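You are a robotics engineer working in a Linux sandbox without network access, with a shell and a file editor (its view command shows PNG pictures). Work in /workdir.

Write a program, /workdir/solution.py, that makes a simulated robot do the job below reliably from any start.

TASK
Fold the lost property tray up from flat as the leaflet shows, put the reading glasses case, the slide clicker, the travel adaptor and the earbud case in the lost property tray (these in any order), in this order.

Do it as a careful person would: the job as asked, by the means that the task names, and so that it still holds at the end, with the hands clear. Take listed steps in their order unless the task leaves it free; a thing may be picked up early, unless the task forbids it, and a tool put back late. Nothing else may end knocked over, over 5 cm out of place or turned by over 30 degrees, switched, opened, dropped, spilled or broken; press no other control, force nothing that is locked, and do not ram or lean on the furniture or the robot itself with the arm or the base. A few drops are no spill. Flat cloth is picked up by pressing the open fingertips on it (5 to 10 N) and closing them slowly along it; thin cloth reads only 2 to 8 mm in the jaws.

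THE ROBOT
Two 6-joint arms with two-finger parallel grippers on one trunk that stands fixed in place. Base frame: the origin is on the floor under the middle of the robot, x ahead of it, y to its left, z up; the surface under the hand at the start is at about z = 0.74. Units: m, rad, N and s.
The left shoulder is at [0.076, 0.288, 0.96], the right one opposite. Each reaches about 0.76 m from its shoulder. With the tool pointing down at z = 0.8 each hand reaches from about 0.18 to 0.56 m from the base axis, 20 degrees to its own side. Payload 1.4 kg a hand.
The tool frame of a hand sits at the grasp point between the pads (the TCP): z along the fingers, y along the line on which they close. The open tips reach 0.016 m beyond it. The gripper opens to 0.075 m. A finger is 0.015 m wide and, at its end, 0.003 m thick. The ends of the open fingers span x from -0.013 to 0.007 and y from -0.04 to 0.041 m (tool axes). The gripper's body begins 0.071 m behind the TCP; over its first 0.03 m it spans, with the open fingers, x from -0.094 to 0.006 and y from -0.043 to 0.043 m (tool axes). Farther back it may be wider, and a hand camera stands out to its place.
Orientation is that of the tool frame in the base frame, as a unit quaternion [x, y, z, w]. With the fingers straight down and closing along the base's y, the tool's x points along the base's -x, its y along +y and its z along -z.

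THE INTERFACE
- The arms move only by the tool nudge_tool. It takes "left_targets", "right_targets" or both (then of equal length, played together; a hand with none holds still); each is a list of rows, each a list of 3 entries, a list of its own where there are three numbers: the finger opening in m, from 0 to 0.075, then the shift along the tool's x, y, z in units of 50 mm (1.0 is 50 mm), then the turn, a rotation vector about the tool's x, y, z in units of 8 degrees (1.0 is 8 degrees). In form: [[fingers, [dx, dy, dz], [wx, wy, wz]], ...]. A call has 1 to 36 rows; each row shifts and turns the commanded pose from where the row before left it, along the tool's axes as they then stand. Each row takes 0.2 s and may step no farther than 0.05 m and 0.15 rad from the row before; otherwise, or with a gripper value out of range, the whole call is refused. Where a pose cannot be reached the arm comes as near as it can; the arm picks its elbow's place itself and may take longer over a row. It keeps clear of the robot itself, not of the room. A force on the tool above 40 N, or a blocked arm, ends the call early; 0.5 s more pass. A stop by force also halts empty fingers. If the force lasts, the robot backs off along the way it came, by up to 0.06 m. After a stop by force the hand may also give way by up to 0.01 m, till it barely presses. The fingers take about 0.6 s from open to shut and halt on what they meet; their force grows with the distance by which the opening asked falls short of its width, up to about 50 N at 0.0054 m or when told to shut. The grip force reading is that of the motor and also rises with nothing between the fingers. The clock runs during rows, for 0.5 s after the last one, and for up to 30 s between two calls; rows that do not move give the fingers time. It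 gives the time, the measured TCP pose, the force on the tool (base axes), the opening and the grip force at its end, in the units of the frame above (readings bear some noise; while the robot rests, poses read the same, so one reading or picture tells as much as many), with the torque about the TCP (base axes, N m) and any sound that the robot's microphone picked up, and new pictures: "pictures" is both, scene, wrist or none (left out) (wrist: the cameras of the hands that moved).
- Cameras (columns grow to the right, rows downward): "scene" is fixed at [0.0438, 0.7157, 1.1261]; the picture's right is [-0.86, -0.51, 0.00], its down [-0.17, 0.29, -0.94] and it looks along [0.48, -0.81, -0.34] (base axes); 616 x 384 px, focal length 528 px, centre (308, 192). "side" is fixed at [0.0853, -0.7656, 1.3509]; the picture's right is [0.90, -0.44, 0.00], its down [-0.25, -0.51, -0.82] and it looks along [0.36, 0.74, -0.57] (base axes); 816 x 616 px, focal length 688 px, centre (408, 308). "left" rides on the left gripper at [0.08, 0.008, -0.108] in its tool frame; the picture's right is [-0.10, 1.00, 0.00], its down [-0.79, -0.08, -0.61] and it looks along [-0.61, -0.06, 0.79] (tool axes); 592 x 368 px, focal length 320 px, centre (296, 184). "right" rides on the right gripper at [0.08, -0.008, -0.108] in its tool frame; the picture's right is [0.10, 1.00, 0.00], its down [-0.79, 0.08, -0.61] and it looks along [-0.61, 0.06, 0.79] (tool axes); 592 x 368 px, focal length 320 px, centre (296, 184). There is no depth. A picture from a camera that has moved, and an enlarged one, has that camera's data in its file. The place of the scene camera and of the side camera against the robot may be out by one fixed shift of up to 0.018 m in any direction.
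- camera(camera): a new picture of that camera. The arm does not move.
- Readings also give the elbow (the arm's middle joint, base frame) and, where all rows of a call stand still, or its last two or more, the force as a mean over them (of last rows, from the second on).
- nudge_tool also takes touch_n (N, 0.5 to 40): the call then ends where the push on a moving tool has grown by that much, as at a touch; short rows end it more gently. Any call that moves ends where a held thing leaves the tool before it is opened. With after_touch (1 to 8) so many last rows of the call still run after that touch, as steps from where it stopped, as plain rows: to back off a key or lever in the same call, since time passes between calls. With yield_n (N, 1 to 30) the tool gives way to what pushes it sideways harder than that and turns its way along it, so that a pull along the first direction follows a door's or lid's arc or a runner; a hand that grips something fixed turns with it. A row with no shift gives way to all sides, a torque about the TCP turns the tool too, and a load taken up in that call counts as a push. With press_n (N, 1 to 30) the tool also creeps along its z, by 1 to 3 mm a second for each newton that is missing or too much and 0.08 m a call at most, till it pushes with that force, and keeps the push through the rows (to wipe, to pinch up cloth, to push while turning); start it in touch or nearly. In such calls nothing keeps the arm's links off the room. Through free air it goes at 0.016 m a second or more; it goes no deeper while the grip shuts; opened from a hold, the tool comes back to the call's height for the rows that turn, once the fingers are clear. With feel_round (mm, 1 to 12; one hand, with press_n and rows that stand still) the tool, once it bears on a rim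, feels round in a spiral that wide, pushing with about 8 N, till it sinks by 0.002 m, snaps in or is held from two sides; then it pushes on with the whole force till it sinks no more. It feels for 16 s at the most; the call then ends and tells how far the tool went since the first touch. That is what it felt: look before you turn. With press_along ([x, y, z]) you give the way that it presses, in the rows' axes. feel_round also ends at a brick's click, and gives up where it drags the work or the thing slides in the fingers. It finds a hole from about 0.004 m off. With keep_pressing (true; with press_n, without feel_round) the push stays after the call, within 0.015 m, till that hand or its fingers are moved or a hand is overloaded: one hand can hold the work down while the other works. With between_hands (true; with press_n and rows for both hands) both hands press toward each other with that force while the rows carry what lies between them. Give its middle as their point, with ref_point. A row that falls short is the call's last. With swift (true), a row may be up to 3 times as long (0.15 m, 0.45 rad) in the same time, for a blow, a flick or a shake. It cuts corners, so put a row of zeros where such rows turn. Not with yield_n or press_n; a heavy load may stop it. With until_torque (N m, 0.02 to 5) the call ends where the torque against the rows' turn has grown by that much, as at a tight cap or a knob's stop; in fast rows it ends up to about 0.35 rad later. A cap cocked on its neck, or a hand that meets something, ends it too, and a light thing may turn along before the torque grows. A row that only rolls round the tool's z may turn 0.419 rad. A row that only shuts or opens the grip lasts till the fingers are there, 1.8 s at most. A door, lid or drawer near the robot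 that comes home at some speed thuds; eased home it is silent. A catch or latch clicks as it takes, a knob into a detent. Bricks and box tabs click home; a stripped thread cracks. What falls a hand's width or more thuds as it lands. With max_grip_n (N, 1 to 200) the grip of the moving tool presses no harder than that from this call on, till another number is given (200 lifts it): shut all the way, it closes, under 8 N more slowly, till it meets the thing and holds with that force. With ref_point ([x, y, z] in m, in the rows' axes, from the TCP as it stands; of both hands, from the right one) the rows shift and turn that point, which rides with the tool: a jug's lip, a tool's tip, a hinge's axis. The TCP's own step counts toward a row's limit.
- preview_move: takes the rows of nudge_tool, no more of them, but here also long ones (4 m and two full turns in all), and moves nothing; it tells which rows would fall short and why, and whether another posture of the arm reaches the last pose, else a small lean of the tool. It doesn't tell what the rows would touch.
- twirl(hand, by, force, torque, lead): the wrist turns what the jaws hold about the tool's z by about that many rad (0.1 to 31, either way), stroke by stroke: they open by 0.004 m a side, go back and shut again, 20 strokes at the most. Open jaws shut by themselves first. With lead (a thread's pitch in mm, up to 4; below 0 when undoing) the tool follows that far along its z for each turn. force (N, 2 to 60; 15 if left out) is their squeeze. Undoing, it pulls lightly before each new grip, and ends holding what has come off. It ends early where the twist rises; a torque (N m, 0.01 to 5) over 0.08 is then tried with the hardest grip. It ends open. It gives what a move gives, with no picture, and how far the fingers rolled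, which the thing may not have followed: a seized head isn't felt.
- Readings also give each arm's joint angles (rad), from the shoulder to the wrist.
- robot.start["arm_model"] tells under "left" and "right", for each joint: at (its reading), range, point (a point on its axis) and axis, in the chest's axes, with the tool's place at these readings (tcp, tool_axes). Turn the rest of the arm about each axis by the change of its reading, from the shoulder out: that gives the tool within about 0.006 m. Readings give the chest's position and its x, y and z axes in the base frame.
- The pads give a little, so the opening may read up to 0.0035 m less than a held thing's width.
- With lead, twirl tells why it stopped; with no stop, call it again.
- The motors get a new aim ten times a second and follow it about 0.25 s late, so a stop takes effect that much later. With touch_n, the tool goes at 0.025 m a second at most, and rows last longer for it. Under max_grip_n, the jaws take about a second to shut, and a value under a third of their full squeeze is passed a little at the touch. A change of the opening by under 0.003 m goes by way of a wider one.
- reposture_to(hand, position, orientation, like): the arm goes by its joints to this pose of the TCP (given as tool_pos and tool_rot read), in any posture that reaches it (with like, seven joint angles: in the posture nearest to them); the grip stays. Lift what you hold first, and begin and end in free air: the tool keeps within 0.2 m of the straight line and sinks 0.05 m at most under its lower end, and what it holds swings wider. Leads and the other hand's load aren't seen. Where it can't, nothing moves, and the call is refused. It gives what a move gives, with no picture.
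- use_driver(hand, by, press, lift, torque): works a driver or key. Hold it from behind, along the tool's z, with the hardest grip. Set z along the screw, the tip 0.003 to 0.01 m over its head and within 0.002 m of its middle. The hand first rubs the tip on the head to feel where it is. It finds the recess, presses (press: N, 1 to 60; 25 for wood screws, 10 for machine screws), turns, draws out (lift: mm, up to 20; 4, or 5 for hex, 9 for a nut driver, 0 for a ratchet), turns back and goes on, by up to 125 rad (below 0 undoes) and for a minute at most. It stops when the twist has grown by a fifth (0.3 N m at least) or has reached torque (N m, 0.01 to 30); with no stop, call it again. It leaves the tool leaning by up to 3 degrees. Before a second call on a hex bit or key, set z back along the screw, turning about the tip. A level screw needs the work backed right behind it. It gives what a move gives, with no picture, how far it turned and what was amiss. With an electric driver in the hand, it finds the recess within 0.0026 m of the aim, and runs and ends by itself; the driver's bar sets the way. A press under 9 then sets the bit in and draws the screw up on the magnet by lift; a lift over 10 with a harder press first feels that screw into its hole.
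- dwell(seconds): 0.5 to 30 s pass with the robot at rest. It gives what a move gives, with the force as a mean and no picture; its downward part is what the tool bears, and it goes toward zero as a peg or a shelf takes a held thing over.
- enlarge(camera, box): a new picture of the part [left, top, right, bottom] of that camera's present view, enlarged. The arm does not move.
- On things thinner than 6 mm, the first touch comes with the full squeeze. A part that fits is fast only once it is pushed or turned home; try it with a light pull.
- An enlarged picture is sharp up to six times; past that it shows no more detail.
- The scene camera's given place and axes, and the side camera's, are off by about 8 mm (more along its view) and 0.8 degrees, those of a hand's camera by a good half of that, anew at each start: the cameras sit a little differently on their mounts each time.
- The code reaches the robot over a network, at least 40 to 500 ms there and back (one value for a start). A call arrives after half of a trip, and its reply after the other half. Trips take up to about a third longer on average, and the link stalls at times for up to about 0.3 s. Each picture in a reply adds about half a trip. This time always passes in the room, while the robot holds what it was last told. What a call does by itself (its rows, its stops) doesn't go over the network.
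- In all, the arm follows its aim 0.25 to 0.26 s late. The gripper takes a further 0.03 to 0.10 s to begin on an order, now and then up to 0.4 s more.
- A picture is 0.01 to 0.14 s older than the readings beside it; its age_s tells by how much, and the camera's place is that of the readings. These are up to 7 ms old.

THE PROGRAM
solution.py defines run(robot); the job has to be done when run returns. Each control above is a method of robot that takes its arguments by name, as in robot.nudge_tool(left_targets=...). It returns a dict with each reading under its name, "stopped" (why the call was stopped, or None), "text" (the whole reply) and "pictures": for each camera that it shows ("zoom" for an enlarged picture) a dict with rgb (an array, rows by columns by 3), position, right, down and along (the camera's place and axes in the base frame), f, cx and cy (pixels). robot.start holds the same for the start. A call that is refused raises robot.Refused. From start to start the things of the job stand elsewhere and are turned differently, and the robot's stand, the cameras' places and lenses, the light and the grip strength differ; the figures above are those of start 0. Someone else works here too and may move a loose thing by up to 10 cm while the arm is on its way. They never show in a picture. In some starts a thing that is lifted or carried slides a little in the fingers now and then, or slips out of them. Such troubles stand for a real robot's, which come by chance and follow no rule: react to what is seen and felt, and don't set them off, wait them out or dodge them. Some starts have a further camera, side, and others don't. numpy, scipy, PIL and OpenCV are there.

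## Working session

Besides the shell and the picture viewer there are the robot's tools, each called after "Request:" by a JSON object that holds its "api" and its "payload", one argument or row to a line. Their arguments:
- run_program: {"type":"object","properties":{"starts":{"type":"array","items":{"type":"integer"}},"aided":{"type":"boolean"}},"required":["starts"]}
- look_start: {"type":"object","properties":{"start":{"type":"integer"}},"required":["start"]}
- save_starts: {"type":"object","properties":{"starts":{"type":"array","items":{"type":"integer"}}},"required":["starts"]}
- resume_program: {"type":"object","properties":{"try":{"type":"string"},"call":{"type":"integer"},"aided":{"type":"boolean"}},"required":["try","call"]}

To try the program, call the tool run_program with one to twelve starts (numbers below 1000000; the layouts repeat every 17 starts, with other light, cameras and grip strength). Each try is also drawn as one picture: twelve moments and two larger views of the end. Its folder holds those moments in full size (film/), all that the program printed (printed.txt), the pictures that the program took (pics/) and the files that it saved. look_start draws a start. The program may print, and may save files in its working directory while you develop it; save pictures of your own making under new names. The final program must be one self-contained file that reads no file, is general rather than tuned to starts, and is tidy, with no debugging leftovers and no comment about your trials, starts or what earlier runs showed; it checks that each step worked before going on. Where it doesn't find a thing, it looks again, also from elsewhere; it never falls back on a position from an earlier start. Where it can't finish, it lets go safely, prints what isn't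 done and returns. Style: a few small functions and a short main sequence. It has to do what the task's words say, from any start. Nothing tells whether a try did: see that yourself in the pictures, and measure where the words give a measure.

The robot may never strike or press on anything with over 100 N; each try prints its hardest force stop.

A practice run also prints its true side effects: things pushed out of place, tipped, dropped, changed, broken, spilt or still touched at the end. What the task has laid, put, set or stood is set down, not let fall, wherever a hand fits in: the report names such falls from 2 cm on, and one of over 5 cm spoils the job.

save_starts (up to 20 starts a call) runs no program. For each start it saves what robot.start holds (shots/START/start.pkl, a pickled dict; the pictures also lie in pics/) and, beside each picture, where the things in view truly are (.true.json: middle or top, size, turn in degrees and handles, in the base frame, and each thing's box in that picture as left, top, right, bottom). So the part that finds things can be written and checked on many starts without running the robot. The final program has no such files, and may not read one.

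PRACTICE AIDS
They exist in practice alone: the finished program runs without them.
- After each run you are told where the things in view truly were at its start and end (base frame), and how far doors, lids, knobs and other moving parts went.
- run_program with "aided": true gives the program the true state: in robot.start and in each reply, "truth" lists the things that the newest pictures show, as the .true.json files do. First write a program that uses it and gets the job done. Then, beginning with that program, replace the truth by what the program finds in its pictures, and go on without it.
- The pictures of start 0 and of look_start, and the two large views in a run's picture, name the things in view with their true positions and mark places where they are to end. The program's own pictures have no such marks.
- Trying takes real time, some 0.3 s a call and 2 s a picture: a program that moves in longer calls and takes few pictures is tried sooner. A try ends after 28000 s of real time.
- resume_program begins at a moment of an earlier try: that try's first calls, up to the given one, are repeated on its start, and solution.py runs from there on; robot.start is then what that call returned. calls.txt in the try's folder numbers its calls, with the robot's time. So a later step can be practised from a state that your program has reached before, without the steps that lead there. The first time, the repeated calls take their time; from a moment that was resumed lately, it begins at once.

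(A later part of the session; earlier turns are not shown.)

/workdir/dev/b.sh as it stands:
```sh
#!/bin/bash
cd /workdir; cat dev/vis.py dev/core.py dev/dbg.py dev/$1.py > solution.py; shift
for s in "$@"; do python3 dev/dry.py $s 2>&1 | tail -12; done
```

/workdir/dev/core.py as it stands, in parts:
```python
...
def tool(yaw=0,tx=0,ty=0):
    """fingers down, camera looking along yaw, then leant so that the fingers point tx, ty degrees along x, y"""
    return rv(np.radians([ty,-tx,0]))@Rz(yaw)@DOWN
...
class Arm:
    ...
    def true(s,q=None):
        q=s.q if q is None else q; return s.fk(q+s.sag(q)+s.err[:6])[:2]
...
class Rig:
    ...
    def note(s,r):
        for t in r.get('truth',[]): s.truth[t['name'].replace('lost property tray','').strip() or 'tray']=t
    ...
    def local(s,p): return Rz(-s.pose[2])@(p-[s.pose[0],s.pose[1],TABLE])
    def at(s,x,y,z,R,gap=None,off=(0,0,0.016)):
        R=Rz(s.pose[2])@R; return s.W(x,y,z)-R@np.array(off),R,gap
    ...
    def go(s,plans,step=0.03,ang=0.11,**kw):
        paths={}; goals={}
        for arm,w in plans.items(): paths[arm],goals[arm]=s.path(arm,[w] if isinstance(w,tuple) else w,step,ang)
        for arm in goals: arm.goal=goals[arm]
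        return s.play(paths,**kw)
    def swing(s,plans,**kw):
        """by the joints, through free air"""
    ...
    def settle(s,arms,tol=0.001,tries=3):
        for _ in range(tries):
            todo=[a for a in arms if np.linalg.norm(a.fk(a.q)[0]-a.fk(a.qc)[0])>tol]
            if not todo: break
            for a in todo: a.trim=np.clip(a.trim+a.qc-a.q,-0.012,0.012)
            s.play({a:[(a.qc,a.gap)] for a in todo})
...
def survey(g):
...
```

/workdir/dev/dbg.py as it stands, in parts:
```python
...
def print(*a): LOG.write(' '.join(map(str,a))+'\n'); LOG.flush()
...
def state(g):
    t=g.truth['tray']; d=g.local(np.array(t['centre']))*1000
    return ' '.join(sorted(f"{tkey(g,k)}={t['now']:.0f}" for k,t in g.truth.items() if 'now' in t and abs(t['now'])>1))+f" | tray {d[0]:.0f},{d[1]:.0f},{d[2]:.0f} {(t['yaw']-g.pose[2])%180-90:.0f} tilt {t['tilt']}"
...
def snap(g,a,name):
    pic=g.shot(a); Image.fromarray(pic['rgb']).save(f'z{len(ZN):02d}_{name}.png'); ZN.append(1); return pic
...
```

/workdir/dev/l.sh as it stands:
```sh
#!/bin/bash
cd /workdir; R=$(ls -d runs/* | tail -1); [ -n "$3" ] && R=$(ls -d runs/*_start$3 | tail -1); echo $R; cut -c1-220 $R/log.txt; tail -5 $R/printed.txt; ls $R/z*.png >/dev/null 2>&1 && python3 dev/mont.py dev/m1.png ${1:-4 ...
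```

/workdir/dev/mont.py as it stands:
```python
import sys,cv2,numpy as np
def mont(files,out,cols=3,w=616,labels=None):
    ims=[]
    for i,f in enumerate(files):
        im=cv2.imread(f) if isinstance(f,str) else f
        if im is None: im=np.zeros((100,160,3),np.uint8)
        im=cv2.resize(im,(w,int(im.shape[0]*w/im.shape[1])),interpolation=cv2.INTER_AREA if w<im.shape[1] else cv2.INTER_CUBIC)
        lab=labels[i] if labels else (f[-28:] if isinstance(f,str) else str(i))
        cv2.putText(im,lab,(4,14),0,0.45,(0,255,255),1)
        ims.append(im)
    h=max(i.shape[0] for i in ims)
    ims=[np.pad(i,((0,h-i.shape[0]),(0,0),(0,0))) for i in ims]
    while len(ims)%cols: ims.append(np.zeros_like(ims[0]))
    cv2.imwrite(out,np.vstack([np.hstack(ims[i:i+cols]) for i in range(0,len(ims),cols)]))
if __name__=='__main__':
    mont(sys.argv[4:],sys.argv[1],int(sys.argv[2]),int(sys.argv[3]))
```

```bash
cd /workdir; dev/l.sh 3 480
```

```text
runs/011_start16
coarse [ 0.345  0.035 -2.   ]
CAL [0.3251 0.0466 0.3217] 1271 1635 0.15 [2, 2] [(array([-1.9, -0.5, -0. ,  4.1,  0.4,  0.8]), array([-7.6,  1.3,  5.3])), (array([ 2.7, -1.6,  0.4, -2.6,  0.9, -0.8]), array([-2. ,  1.3, -0. ]))]
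 | tray 7,-9,1 -2 tilt 0
above r tip [-136  -31    9] aim [-136  -30    9] gap 75 |  | tray 7,-9,1 -2 tilt 0
   in r tip [-61 -31  12] aim [-61 -30  12] gap 75 |  | tray 7,-9,1 -2 tilt 0
    0.1
down r tip [-135  -30    2] aim [-136  -30  -15] gap 75 |  | tray 7,-9,1 -2 tilt 0
   in r tip [-60 -30   6] aim [-61 -30 -12] gap 75 |  | tray 7,-9,1 -2 tilt 0
    0.1
close r tip [-130  -30    2] aim [-125  -30  -14] gap 64 |  | tray 6,-9,1 -2 tilt 0
   in r tip [-65 -30   5] aim [-61 -30 -12] gap 64 |  | tray 6,-9,1 -2 tilt 0
    0.5
5 r tip [-129  -30   10] aim [-124  -30   -6] gap 64 |  | tray 6,-9,1 -2 tilt 0
   in r tip [-66 -30   5] aim [-61 -30 -12] gap 64 |  | tray 6,-9,1 -2 tilt 0
    0.2
12 r tip [-126  -30   18] aim [-122  -30    1] gap 62 |  | tray 6,-9,1 -2 tilt 0
   in r tip [-65 -30   5] aim [-61 -30 -12] gap 62 |  | tray 6,-9,1 -2 tilt 0
    0.1
20 r tip [-122  -29   26] aim [-117  -30    9] gap 60 |  | tray 5,-9,1 -3 tilt 0
   in r tip [-66 -29   5] aim [-61 -30 -12] gap 60 |  | tray 5,-9,1 -3 tilt 0
    0.1
30 r tip [-116  -29   35] aim [-110  -30   16] gap 57 |  | tray 4,-9,1 -3 tilt 0
   in r tip [-67 -29   6] aim [-61 -30 -12] gap 57 |  | tray 4,-9,1 -3 tilt 0
    0.0
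40 r tip [-109  -28   41] aim [-102  -30   23] gap 54 |  | tray 4,-9,1 -3 tilt 0
   in r tip [-68 -29   6] aim [-61 -30 -12] gap 54 |  | tray 4,-9,1 -3 tilt 0
    0.1
open r tip [-124  -28   56] aim [-118  -30   36] gap 75 |  | tray 4,-9,1 -3 tilt 0
   in r tip [-69 -29   6] aim [-61 -30 -12] gap 75 |  | tray 4,-9,1 -3 tilt 0
    0.1
      | tray 4,-9,1 -3 tilt 0
      | tray 4,-9,1 -3 tilt 0
      | tray 4,-9,1 -3 tilt 0
```

View /workdir/dev/m1.png

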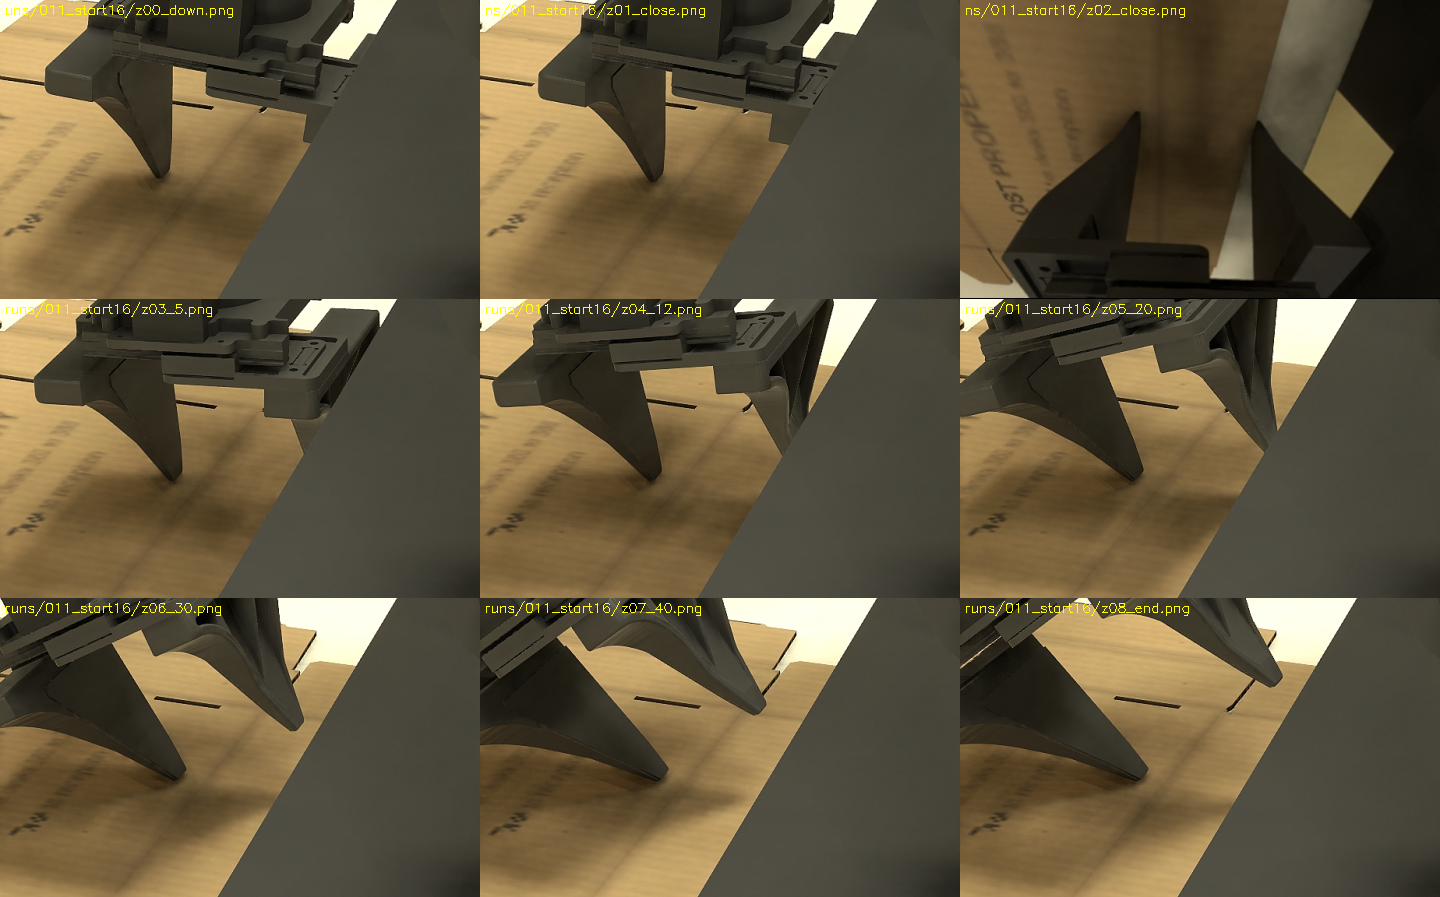

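```bash
cd /workdir; cat > dev/e6.py <<'E'
def run(robot):
    g=Rig(robot); survey(g); L,A=g.arms; print(state(g))
    Y=-0.03; Z=lambda n:snap(g,A,n)
    def P(x,z,rho,gap): return g.at(x,Y,z,tool(90,-rho),gap,(0,-gap/2,0.016))
    def sh(t): p,R=A.true(); print(t,[(g.local(p+R@[0,k*A.width/2,0.016])*1000).round().astype(int).tolist() for k in(1,-1)],A.width,g.r['right_grip_force'],state(g))
    X=-0.058
    g.swing({A:P(X,0.06,-2,0.075)}); g.go({A:P(X,0.012,-2,0.075)},hold=1); g.settle([A]); sh('above')
    g.go({A:P(X,-0.012,-2,0.075)},hold=1,step=0.005); sh('down'); Z('down')
    g.go({A:P(X,-0.012,-2,0.060)},hold=2); sh('close'); Z('close')
    for rho,gap in((5,0.056),(12,0.053),(20,0.05),(30,0.046),(40,0.042)):
        g.go({A:P(X,-0.012,rho,gap)},hold=1,ang=0.03); sh(rho); Z(str(rho))
    g.go({A:P(X,-0.012,40,0.075)},hold=2); sh('open')
    for i in range(3):
        g.note(robot.dwell(seconds=5)); print('    ',state(g))
    Z('end')
E
dev/b.sh e6 16
```

```text
call 22 REACH ('right', 5, np.float64(0.0), np.float64(0.02), [0.81, 1.29, 0.82, 1.52, 1.06, -0.86]) 1
dry done
```

Request:
{"api": "run_program", "payload": {
  "starts": [16],
  "aided": true
}}

```text
start 16: the program crashed; ended at 48 s after 29 calls; force stops 0; side effects: lost tray is still touched; picture: runs/012_start16/film.png
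truly, at the start (base frame, m): lost property tray middle [0.332, 0.038, 0.741], turned -92.0 degrees; reading glasses case middle [0.373, 0.377, 0.756], turned 9.0 degrees; lost property tray inside top [0.336, 0.038, 0.743], turned -92.0 degrees; slide clicker middle [0.569, -0.261, 0.75], turned 104.0 degrees; travel adaptor middle [0.297, -0.318, 0.759], turned 51.0 degrees; earbud case middle [0.242, 0.392, 0.752], turned -98.0 degrees; lost property tray left outer wall middle [0.338, 0.188, 0.741], turned to 0.0 degrees (shut 90.0, open 0.0); lost property tray left wall top middle [0.339, 0.218, 0.741], turned to 0.0 degrees (shut 90.0, open 0.0); lost property tray left inner wall middle [0.34, 0.247, 0.741], turned to 0.0 degrees (shut 90.0, open 0.0); lost property tray left back ear middle [0.44, 0.188, 0.741], turned to 0.0 degrees (shut 90.0, open 0.0); lost property tray left front ear middle [0.236, 0.196, 0.741], turned to 0.0 degrees (shut 90.0, open 0.0); lost property tray right front ear middle [0.224, -0.112, 0.741], turned to 0.0 degrees (shut 90.0, open 0.0); lost property tray right outer wall middle [0.326, -0.112, 0.741], turned to 0.0 degrees (shut 90.0, open 0.0); lost property tray front wall middle [0.229, 0.042, 0.741], turned to 0.0 degrees (shut 90.0, open 0.0); lost property tray right wall top middle [0.325, -0.142, 0.741], turned to 0.0 degrees (shut 90.0, open 0.0); lost property tray back wall middle [0.435, 0.034, 0.741], turned to 0.0 degrees (shut 90.0, open 0.0)
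truly, at the end (base frame, m): lost property tray middle [0.337, 0.038, 0.741], turned -92.0 degrees; reading glasses case middle [0.373, 0.377, 0.756], turned 9.0 degrees; lost property tray inside top [0.341, 0.038, 0.743], turned -92.0 degrees; slide clicker middle [0.569, -0.261, 0.75], turned 104.0 degrees; travel adaptor middle [0.297, -0.318, 0.759], turned 51.0 degrees; earbud case middle [0.242, 0.392, 0.752], turned -98.0 degrees; lost property tray front wall middle [0.234, 0.043, 0.742], turned to 0.6 degrees (shut 90.0, open 0.0); lost property tray right front ear middle [0.229, -0.112, 0.742], turned to 0.1 degrees (shut 90.0, open 0.0); lost property tray right outer wall middle [0.33, -0.112, 0.742], turned to 0.1 degrees (shut 90.0, open 0.0); lost property tray right wall top middle [0.329, -0.141, 0.742], turned to -0.0 degrees (shut 90.0, open 0.0); lost property tray left front ear middle [0.241, 0.197, 0.742], turned to 0.1 degrees (shut 90.0, open 0.0); lost property tray back wall middle [0.44, 0.034, 0.742], turned to 0.1 degrees (shut 90.0, open 0.0); lost property tray right inner wall middle [0.328, -0.171, 0.742], turned to -0.0 degrees (shut 90.0, open 0.0); lost property tray left outer wall middle [0.343, 0.188, 0.742], turned to 0.0 degrees (shut 90.0, open 0.0); lost property tray right back ear middle [0.432, -0.12, 0.742], turned to 0.1 degrees (shut 90.0, open 0.0); lost property tray left wall top middle [0.344, 0.218, 0.742], turned to -0.0 degrees (shut 90.0, open 0.0)
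truly, parts that move: lost property tray left outer wall turns from 90 (shut) to 0 (open) degrees: 0 at the start, 0 to 0.1 on the way, 0 at the end; lost property tray left wall top turns from 90 (shut) to 0 (open) degrees: 0 at the start, 0 to 0 on the way, -0 at the end; lost property tray left inner wall turns from 90 (shut) to 0 (open) degrees: 0 at the start, 0 to 0 on the way, 0 at the end; lost property tray left back ear turns from 90 (shut) to 0 (open) degrees: 0 at the start, 0 to 0 on the way, 0 at the end; lost property tray left front ear turns from 90 (shut) to 0 (open) degrees: 0 at the start, 0 to 0.1 on the way, 0.1 at the end; lost property tray right front ear turns from 90 (shut) to 0 (open) degrees: 0 at the start, 0 to 0.1 on the way, 0.1 at the end; lost property tray right outer wall turns from 90 (shut) to 0 (open) degrees: 0 at the start, 0 to 0.1 on the way, 0.1 at the end; lost property tray front wall turns from 90 (shut) to 0 (open) degrees: 0 at the start, 0 to 0.6 on the way, 0.6 at the end
Traceback (most recent call last):
  File "solution.py", line 331, in run
    g.go({A:P(X,-0.012,rho,gap)},hold=1,ang=0.03); sh(rho); Z(str(rho))
    ~~~~^^^^^^^^^^^^^^^^^^^^^^^^^^^^^^^^^^^^^^^^^
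  File "solution.py", line 198, in go
    for arm,w in plans.items(): paths[arm],goals[arm]=s.path(arm,[w] if isinstance(w,tuple) else w,step,ang)
                                                      ~~~~~~^^^^^^^^^^^^^^^^^^^^^^^^^^^^^^^^^^^^^^^^^^^^^^^^
  File "solution.py", line 175, in path
    if q is None: raise Unreachable(f'{arm.name} hand cannot reach {between(a,b,i/n)[0].round(3)}')
                  ^^^^^^^^^^^^^^^^^^^^^^^^^^^^^^^^^^^^^^^^^^^^^^^^^^^^^^^^^^^^^^^^^^^^^^^^^^^^^^^^^
<run_path>.Unreachable: right hand cannot reach [0.261 0.016 0.754]
```

```bash
cd /workdir; dev/l.sh 4 400
```

```text
runs/012_start16
coarse [ 0.345  0.035 -2.   ]
CAL [0.325  0.0464 0.2708] 1276 1633 0.14 [2, 2] [(array([-1.8, -0.4, -0. ,  4. ,  0.4,  0.8]), array([-7.7,  1.3,  5.3])), (array([ 2.6, -1.6,  0.5, -2.6,  0.9, -0.8]), array([-2. ,  1.1, -0.1]))]
 | tray 7,-8,1 -2 tilt 0
above [[-134, -30, 9], [-58, -30, 11]] 0.0752 0.1  | tray 7,-8,1 -2 tilt 0
down [[-131, -29, 2], [-56, -29, 5]] 0.0752 0.1  | tray 7,-8,1 -2 tilt 0
close [[-125, -28, 3], [-64, -28, 4]] 0.0608 4.2  | tray 10,-7,1 -2 tilt 0
5 [[-117, -28, 10], [-62, -28, 5]] 0.0559 0.1  | tray 14,-7,1 -2 tilt 0
12 [[-114, -28, 17], [-62, -28, 5]] 0.0527 0.0  | tray 13,-7,1 -2 tilt 0
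20 [[-110, -27, 23], [-63, -28, 5]] 0.0503 0.0  | tray 13,-8,1 -2 tilt 0
30 [[-104, -28, 29], [-65, -28, 5]] 0.0456 0.2  | tray 12,-8,1 -2 tilt 0
                                                      ~~~~~~^^^^^^^^^^^^^^^^^^^^^^^^^^^^^^^^^^^^^^^^^^^^^^^^
  File "solution.py", line 175, in path
    if q is None: raise Unreachable(f'{arm.name} hand cannot reach {between(a,b,i/n)[0].round(3)}')
                  ^^^^^^^^^^^^^^^^^^^^^^^^^^^^^^^^^^^^^^^^^^^^^^^^^^^^^^^^^^^^^^^^^^^^^^^^^^^^^^^^^
<run_path>.Unreachable: right hand cannot reach [0.261 0.016 0.754]
```

View /workdir/dev/m1.png

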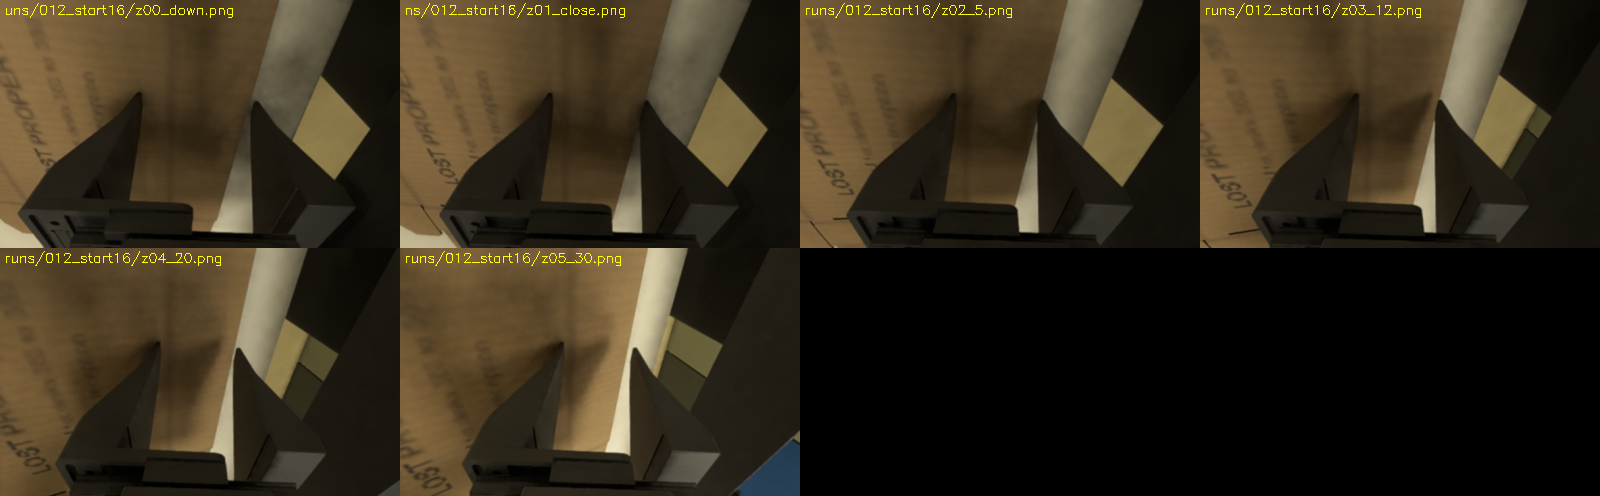

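```bash
cd /workdir && ls dev runs | head -80 && cat dev/core.py
```

```text
dev:
b.sh
cal1.py
cal2.py
calout.pkl
col.py
core.py
dbg.py
dims.py
dry.py
e1.py
e2.py
e3.py
e4.py
e5.py
e6.py
kin.py
l.sh
lib0.py
m1.png
mont.py
reach.py
rect.py
summ.py
tips.py
vis.py

runs:
002_start4
003_start4
004_start4
005_start4
006_start4
007_start16
008_start16
009_start11
009_start16
009_start7
010_start16
011_start16
012_start16
DOWN=np.diag([-1.,1,-1]); JOINTS=[0,1,3,4,5,6]
SAG=np.radians([0,0.1,0.05,0.75,1.0,0]); LAG=np.radians([0.14,0.28,0.15,0.25,0.18,0.24])
def turn(axis,a):
    x,y,z=axis; K=np.array([[0,-z,y],[z,0,-x],[-y,x,0]]); return np.eye(3)+np.sin(a)*K+(1-np.cos(a))*K@K
def rotvec(R): return Rot.from_matrix(R).as_rotvec()
def tool(yaw=0,tx=0,ty=0):
    """fingers down, camera looking along yaw, then leant so that the fingers point tx, ty degrees along x, y"""
    return rv(np.radians([ty,-tx,0]))@Rz(yaw)@DOWN
class Unreachable(Exception): pass
class Arm:
    def __init__(s,name,start):
        m=start['arm_model'][name]; s.name=name; s.side=1 if name=='left' else -1
        chest=np.array(start['chest position'])
        s.at=np.array(m['at'])[JOINTS]; s.lo,s.hi=np.array(m['range'])[JOINTS].T
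        s.pts=np.array(m['point'])[JOINTS]+chest; ax=np.array(m['axis'])[JOINTS]; s.ax=ax/np.linalg.norm(ax,axis=1)[:,None]
        s.tcp=np.array(m['tcp'])+chest; s.axes=Rot.from_matrix(np.array(m['tool_axes']).T).as_matrix()
        s.err=np.zeros(12); s.read(start); s.gap=min(0.075,s.width); s.sync()
    def fk(s,q):
        R,t,P,A=np.eye(3),np.zeros(3),[],[]
        for p,a,d in zip(s.pts,s.ax,q-s.at):
            P.append(R@p+t); A.append(R@a); r=turn(a,d); t=t+R@(p-r@p); R=R@r
        return R@s.tcp+t,R@s.axes,np.array(P),np.array(A)
    def ik(s,p,R,q):
        for _ in range(30):
            a,B,P,A=s.fk(q); e=np.r_[p-a,0.2*rotvec(R@B.T)]
            if e@e<1e-10: return q
            Jm=np.vstack([np.cross(A,a-P).T,0.2*A.T]); d=np.linalg.solve(Jm.T@Jm+1e-5*np.eye(6),Jm.T@e)
            q=q+d*min(1,0.4/np.abs(d).max())
        return None
    def sag(s,q):
        p,R,P,A=s.fk(q); tau=np.zeros(6)
        for c,m,j in(((P[1]+P[2])/2,1.4,2),((P[2]+P[3])/2,1.0,3),(P[4],0.8,4),(p+R@[-0.044,0,-0.11],0.9,6)):
            tau[:j]+=(A[:j]*np.cross(c-P[:j],[0,0,-9.8*m])).sum(1)
        return SAG*tau
    def read(s,r):
        n=s.name; s.seen=np.array(r[n+'_tool_pos']),Rot.from_quat(r[n+'_tool_rot']).as_matrix()
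        q=np.array(r[n+'_joint angles'])[JOINTS]; k=s.ik(*s.seen,q); s.q=q if k is None else k
        s.width=r[n+'_finger_gap']; s.force=np.array(r[n+'_wrist_force'])
    def true(s,q=None):
        q=s.q if q is None else q; return s.fk(q+s.sag(q)+s.err[:6])[:2]
    def sync(s): s.cmd=s.seen; s.qc=s.q; s.trim=np.zeros(6); s.goal=s.true()
    def joints(s,p,R,q=None,margin=0.02):
        q=s.ik(p,R,s.qc if q is None else q)
        if q is None: return None
        q=q-s.err[:6]; q=q-s.sag(q)
        return q if (q>s.lo+margin).all() and (q<s.hi-margin).all() else None
def between(a,b,f): return a[0]+f*(b[0]-a[0]),rv(f*rotvec(b[1]@a[1].T))@a[1]
class Rig:
    def __init__(s,robot):
        s.robot=robot; s.r=robot.start; s.left,s.right=s.arms=[Arm(n,robot.start) for n in('left','right')]
        s.pose=None; s.ang={}; s.truth={}; s.note(s.r)
    def note(s,r):
        for t in r.get('truth',[]): s.truth[t['name'].replace('lost property tray','').strip() or 'tray']=t
    def W(s,x,y,z): return np.array([s.pose[0],s.pose[1],TABLE])+Rz(s.pose[2])@[x,y,z]
    def local(s,p): return Rz(-s.pose[2])@(p-[s.pose[0],s.pose[1],TABLE])
    def at(s,x,y,z,R,gap=None,off=(0,0,0.016)):
        R=Rz(s.pose[2])@R; return s.W(x,y,z)-R@np.array(off),R,gap
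    def path(s,arm,ways,step,ang):
        a,g,q,out=arm.goal,arm.gap,arm.qc,[]
        for w in ways:
            b=(a[0] if w[0] is None else np.array(w[0],float),a[1] if w[1] is None else w[1]); gg=g if w[2] is None else w[2]
            n=max(1,int(np.ceil(max(np.linalg.norm(b[0]-a[0])/step,np.linalg.norm(rotvec(b[1]@a[1].T))/ang))))
            for i in range(1,n+1):
                q=arm.joints(*between(a,b,i/n),q)
                if q is None: raise Unreachable(f'{arm.name} hand cannot reach {between(a,b,i/n)[0].round(3)}')
                out.append((q,g+(gg-g)*i/n))
            a,g=b,gg
        return out,a
    def play(s,paths,hold=0,**kw):
        n=max(map(len,paths.values()))+hold; rows={}
        for arm,path in paths.items():
            rows[arm]=[]
            for q,g in path+path[-1:]*(n-len(path)):
                p,R=arm.cmd; arm.cmd=arm.fk(q+arm.trim)[:2]; arm.qc=q; arm.gap=g
                rows[arm].append([float(np.clip(g,0,0.075)),(R.T@(arm.cmd[0]-p)/0.05).round(6).tolist(),(rotvec(R.T@arm.cmd[1])/np.radians(8)).round(6).tolist()])
        pics=kw.pop('pictures','none')
        for i in range(0,n,36):
            s.r=s.robot.nudge_tool(**{a.name+'_targets':r[i:i+36] for a,r in rows.items()},pictures=pics if i+36>=n else 'none',**kw); s.note(s.r)
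            for a in s.arms: a.read(s.r)
            short=[k for k in s.r if 'out of reach' in k or 'short' in k]
            if s.r['stopped'] or short:
                print('STOP',s.r['stopped'],[(k,s.r[k]) for k in short])
                for a in paths: a.sync()
                return False
        return True
    def go(s,plans,step=0.03,ang=0.11,**kw):
        paths={}; goals={}
        for arm,w in plans.items(): paths[arm],goals[arm]=s.path(arm,[w] if isinstance(w,tuple) else w,step,ang)
        for arm in goals: arm.goal=goals[arm]
        return s.play(paths,**kw)
    def swing(s,plans,**kw):
        """by the joints, through free air"""
        paths={}
        for arm,(p,R,g) in plans.items():
            q=arm.joints(p,R)
            if q is None: raise Unreachable(f'{arm.name} hand cannot reach {np.round(p,3)}')
            arm.trim=np.zeros(6); g=arm.gap if g is None else g
            for n in range(1,99):
                Q=[arm.qc+(q-arm.qc)*i/n for i in range(n+1)]; F=[arm.fk(k) for k in Q]
                if all(np.linalg.norm(a[0]-b[0])<0.038 and np.linalg.norm(rotvec(a[1].T@b[1]))<0.125 for a,b in zip(F,F[1:])): break
            paths[arm]=[(k,g) for k in Q[1:]]; arm.goal=np.array(p,float),R
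        return s.play(paths,**kw)
    def settle(s,arms,tol=0.001,tries=3):
        for _ in range(tries):
            todo=[a for a in arms if np.linalg.norm(a.fk(a.q)[0]-a.fk(a.qc)[0])>tol]
            if not todo: break
            for a in todo: a.trim=np.clip(a.trim+a.qc-a.q,-0.012,0.012)
            s.play({a:[(a.qc,a.gap)] for a in todo})
    def shot(s,arm):
        r=s.r if arm.name in s.r.get('pictures',{}) else s.robot.camera(camera=arm.name); s.note(r)
        pic=r['pictures'][arm.name]; pic.update(arm=arm,q=arm.q,gap=arm.width,sag=arm.sag(arm.q),tool=arm.fk(arm.q)[:2]); return pic
def hand_cam(pic,err,slack=np.zeros(6)):
    """the true tool pose and camera pose of a hand's picture"""
    p0,R0=pic['tool']; c,C=cam_of(pic); p,R=pic['arm'].fk(pic['q']+pic['sag']+err[:6]+slack)[:2]
    return (p,R),(p+R@(R0.T@(c-p0)+err[6:9]),R@rv(err[9:])@R0.T@C)
def find_tip(rgb,uv,w=45):
    x0,y0=int(uv[0]-w),int(uv[1]-w); v=rgb[y0:y0+2*w+15,x0:x0+2*w].max(2).astype(np.float32)
    v=cv2.resize(v,None,fx=3,fy=3,interpolation=cv2.INTER_LINEAR)
    n,lab=cv2.connectedComponents((v<62).astype(np.uint8)); low=lab[-1][lab[-1]>0]
    if not len(low): return None
    ys,xs=np.nonzero(lab==np.bincount(low).argmax()); top=ys.min()
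    if top<9 or top>len(v)-30 or np.ptp(xs[ys<top+24])>45: return None
    cx=int(xs[ys<top+9].mean()); col=v[top-9:top+15,cx]; mid=(col[0]+col[-1])/2
    y=top-9+np.interp(-mid,-np.minimum.accumulate(col),np.arange(24))
    return np.array([x0+(xs[(ys>y+3)&(ys<y+9)].mean()-1)/3,y0+(y-1)/3])
def tip_marks(pics):
    out=[]
    for sg in(1,-1):
        P=np.array([0.0055,sg*(pics[0]['gap']/2+0.0015),0.0155]); p,R=pics[0]['tool']
        T=[find_tip(k['rgb'],proj(pics[0],cam_of(pics[0]),p+R@P)) for k in pics]; T=[t for t in T if t is not None]
        if T: out.append((P,np.median(T,0)))
    return out
def coarse_blank(pics):
    cell=0.005; X,Y=np.meshgrid(np.arange(0,0.95,cell),np.arange(-0.65,0.65,cell),indexing='ij')
    P=np.stack([X,Y,0*X+TABLE],-1); vote=np.zeros(X.shape,np.float32)
    for pic in pics:
        card,table,_=classify(pic['rgb']); cam=cam_of(pic); uv=proj(pic,cam,P).astype(np.float32)
        vote+=cv2.remap(card.astype(np.float32)-table,uv[...,0],uv[...,1],cv2.INTER_LINEAR)*((P-cam[0])@cam[1][:,2]>0.05)
    best=(-1e9,)
    for psi in range(-90,90,2):
        m=np.zeros((121,121),np.uint8)
        for k in NAMES: cv2.fillPoly(m,[((PANELS[k][3]@Rz(psi).T)[:,1::-1]/cell+60).round().astype(np.int32)],1)
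        t=2*m.astype(np.float32)-cv2.dilate(m,np.ones((13,13),np.uint8))
        _,v,_,(j,i)=cv2.minMaxLoc(cv2.filter2D(vote,-1,t,borderType=cv2.BORDER_CONSTANT)); best=max(best,(v,X[i,j],Y[i,j],psi))
    return np.array(best[1:],float)
ERR_SD=np.r_[.015,.015,.015,.05,.035,.035,[.005]*3,[.009]*3]; SLACK_SD=np.radians([.15,.1,.1,.3,.3,.25])
def calibrate(g,pics):
    marks={a:tip_marks([p for p in pics if p['arm'] is a]) for a in g.arms}
    def part(x,p): i=3+12*g.arms.index(p['arm']); return x[i:i+12]
    def model(x):
        return (*frames(x[:3],{}),[hand_cam(p,part(x,p),x[27+6*i:33+6*i] if len(x)>27 else 0)[1] for i,p in enumerate(pics)])
    def extra(x):
        out=[]
        for a in g.arms:
            p=next(k for k in pics if k['arm'] is a); (t,R),cam=hand_cam(p,part(x,p))
            out+=[(proj(p,cam,t+R@P)-uv)/0.7 for P,uv in marks[a]]
        return np.concatenate(out+[[]])
    sd=np.r_[.02,.02,4,ERR_SD,ERR_SD]; x0=np.r_[g.pose,np.zeros(24)]
    x,info=fit(pics,model,x0,sd,(45,45,30,20,12),extra=extra)
    pad=np.zeros(6*len(pics))
    x,info=fit(pics,model,np.r_[x,pad],np.r_[sd,np.tile(SLACK_SD,len(pics))],(8,4),np.r_[x0,pad],extra)
    g.pose=x[:3]
    for i,a in enumerate(g.arms): a.err=x[3+12*i:15+12*i]; a.goal=a.true(a.qc)
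    print('CAL',g.pose,info['inl'],info['tot'],round(info['rms'],2),[len(m) for m in marks.values()],[(np.degrees(a.err[:6]).round(1),(a.err[6:9]*1e3).round(1)) for a in g.arms])
    return model(x)
def view(arm,target,dist,yaw,lean):
    """tool pose whose camera, lean degrees off straight down, has target in the clear part of its picture"""
    R=Rz(yaw)@rv([0,np.radians(20-lean),0])@DOWN
    return np.array(target)-R@(np.array([0.08,0,-0.108])+dist*np.array([-np.sin(0.35),0,np.cos(0.35)])),R,0.075
def home(arm): return np.array([0.27,0.3*arm.side,0.96]),DOWN,0.075
def reachable_view(arm,target,dist,yaw,leans):
    for d in(dist,dist-0.03,dist-0.06):
        for lean in leans:
            v=view(arm,target,d,yaw,lean)
            if v[0][2]>TABLE+0.1 and v[0][0]>0.17 and arm.joints(*v[:2],arm.at,0.08) is not None: return v
def survey(g):
    g.pose=coarse_blank(list(g.robot.start['pictures'].values())); print('coarse',g.pose)
    g.swing({a:home(a) for a in g.arms}); pics=[]
    for a in g.arms:
        for x,y,dist,yaw in((0,0.13,0.34,-5),(0,0.05,0.33,-45),(0,0.1,0.3,-85),(-0.03,0.17,0.26,-45),(0.04,0.17,0.26,10)):
            v=reachable_view(a,g.W(x,y*a.side,0),dist,yaw*a.side,(10,20,30,40,50))
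            if v: g.swing({a:v},hold=2,pictures='wrist'); pics.append(g.shot(a))
        g.swing({a:home(a)})
    g.calpics=pics
    return calibrate(g,pics)
```

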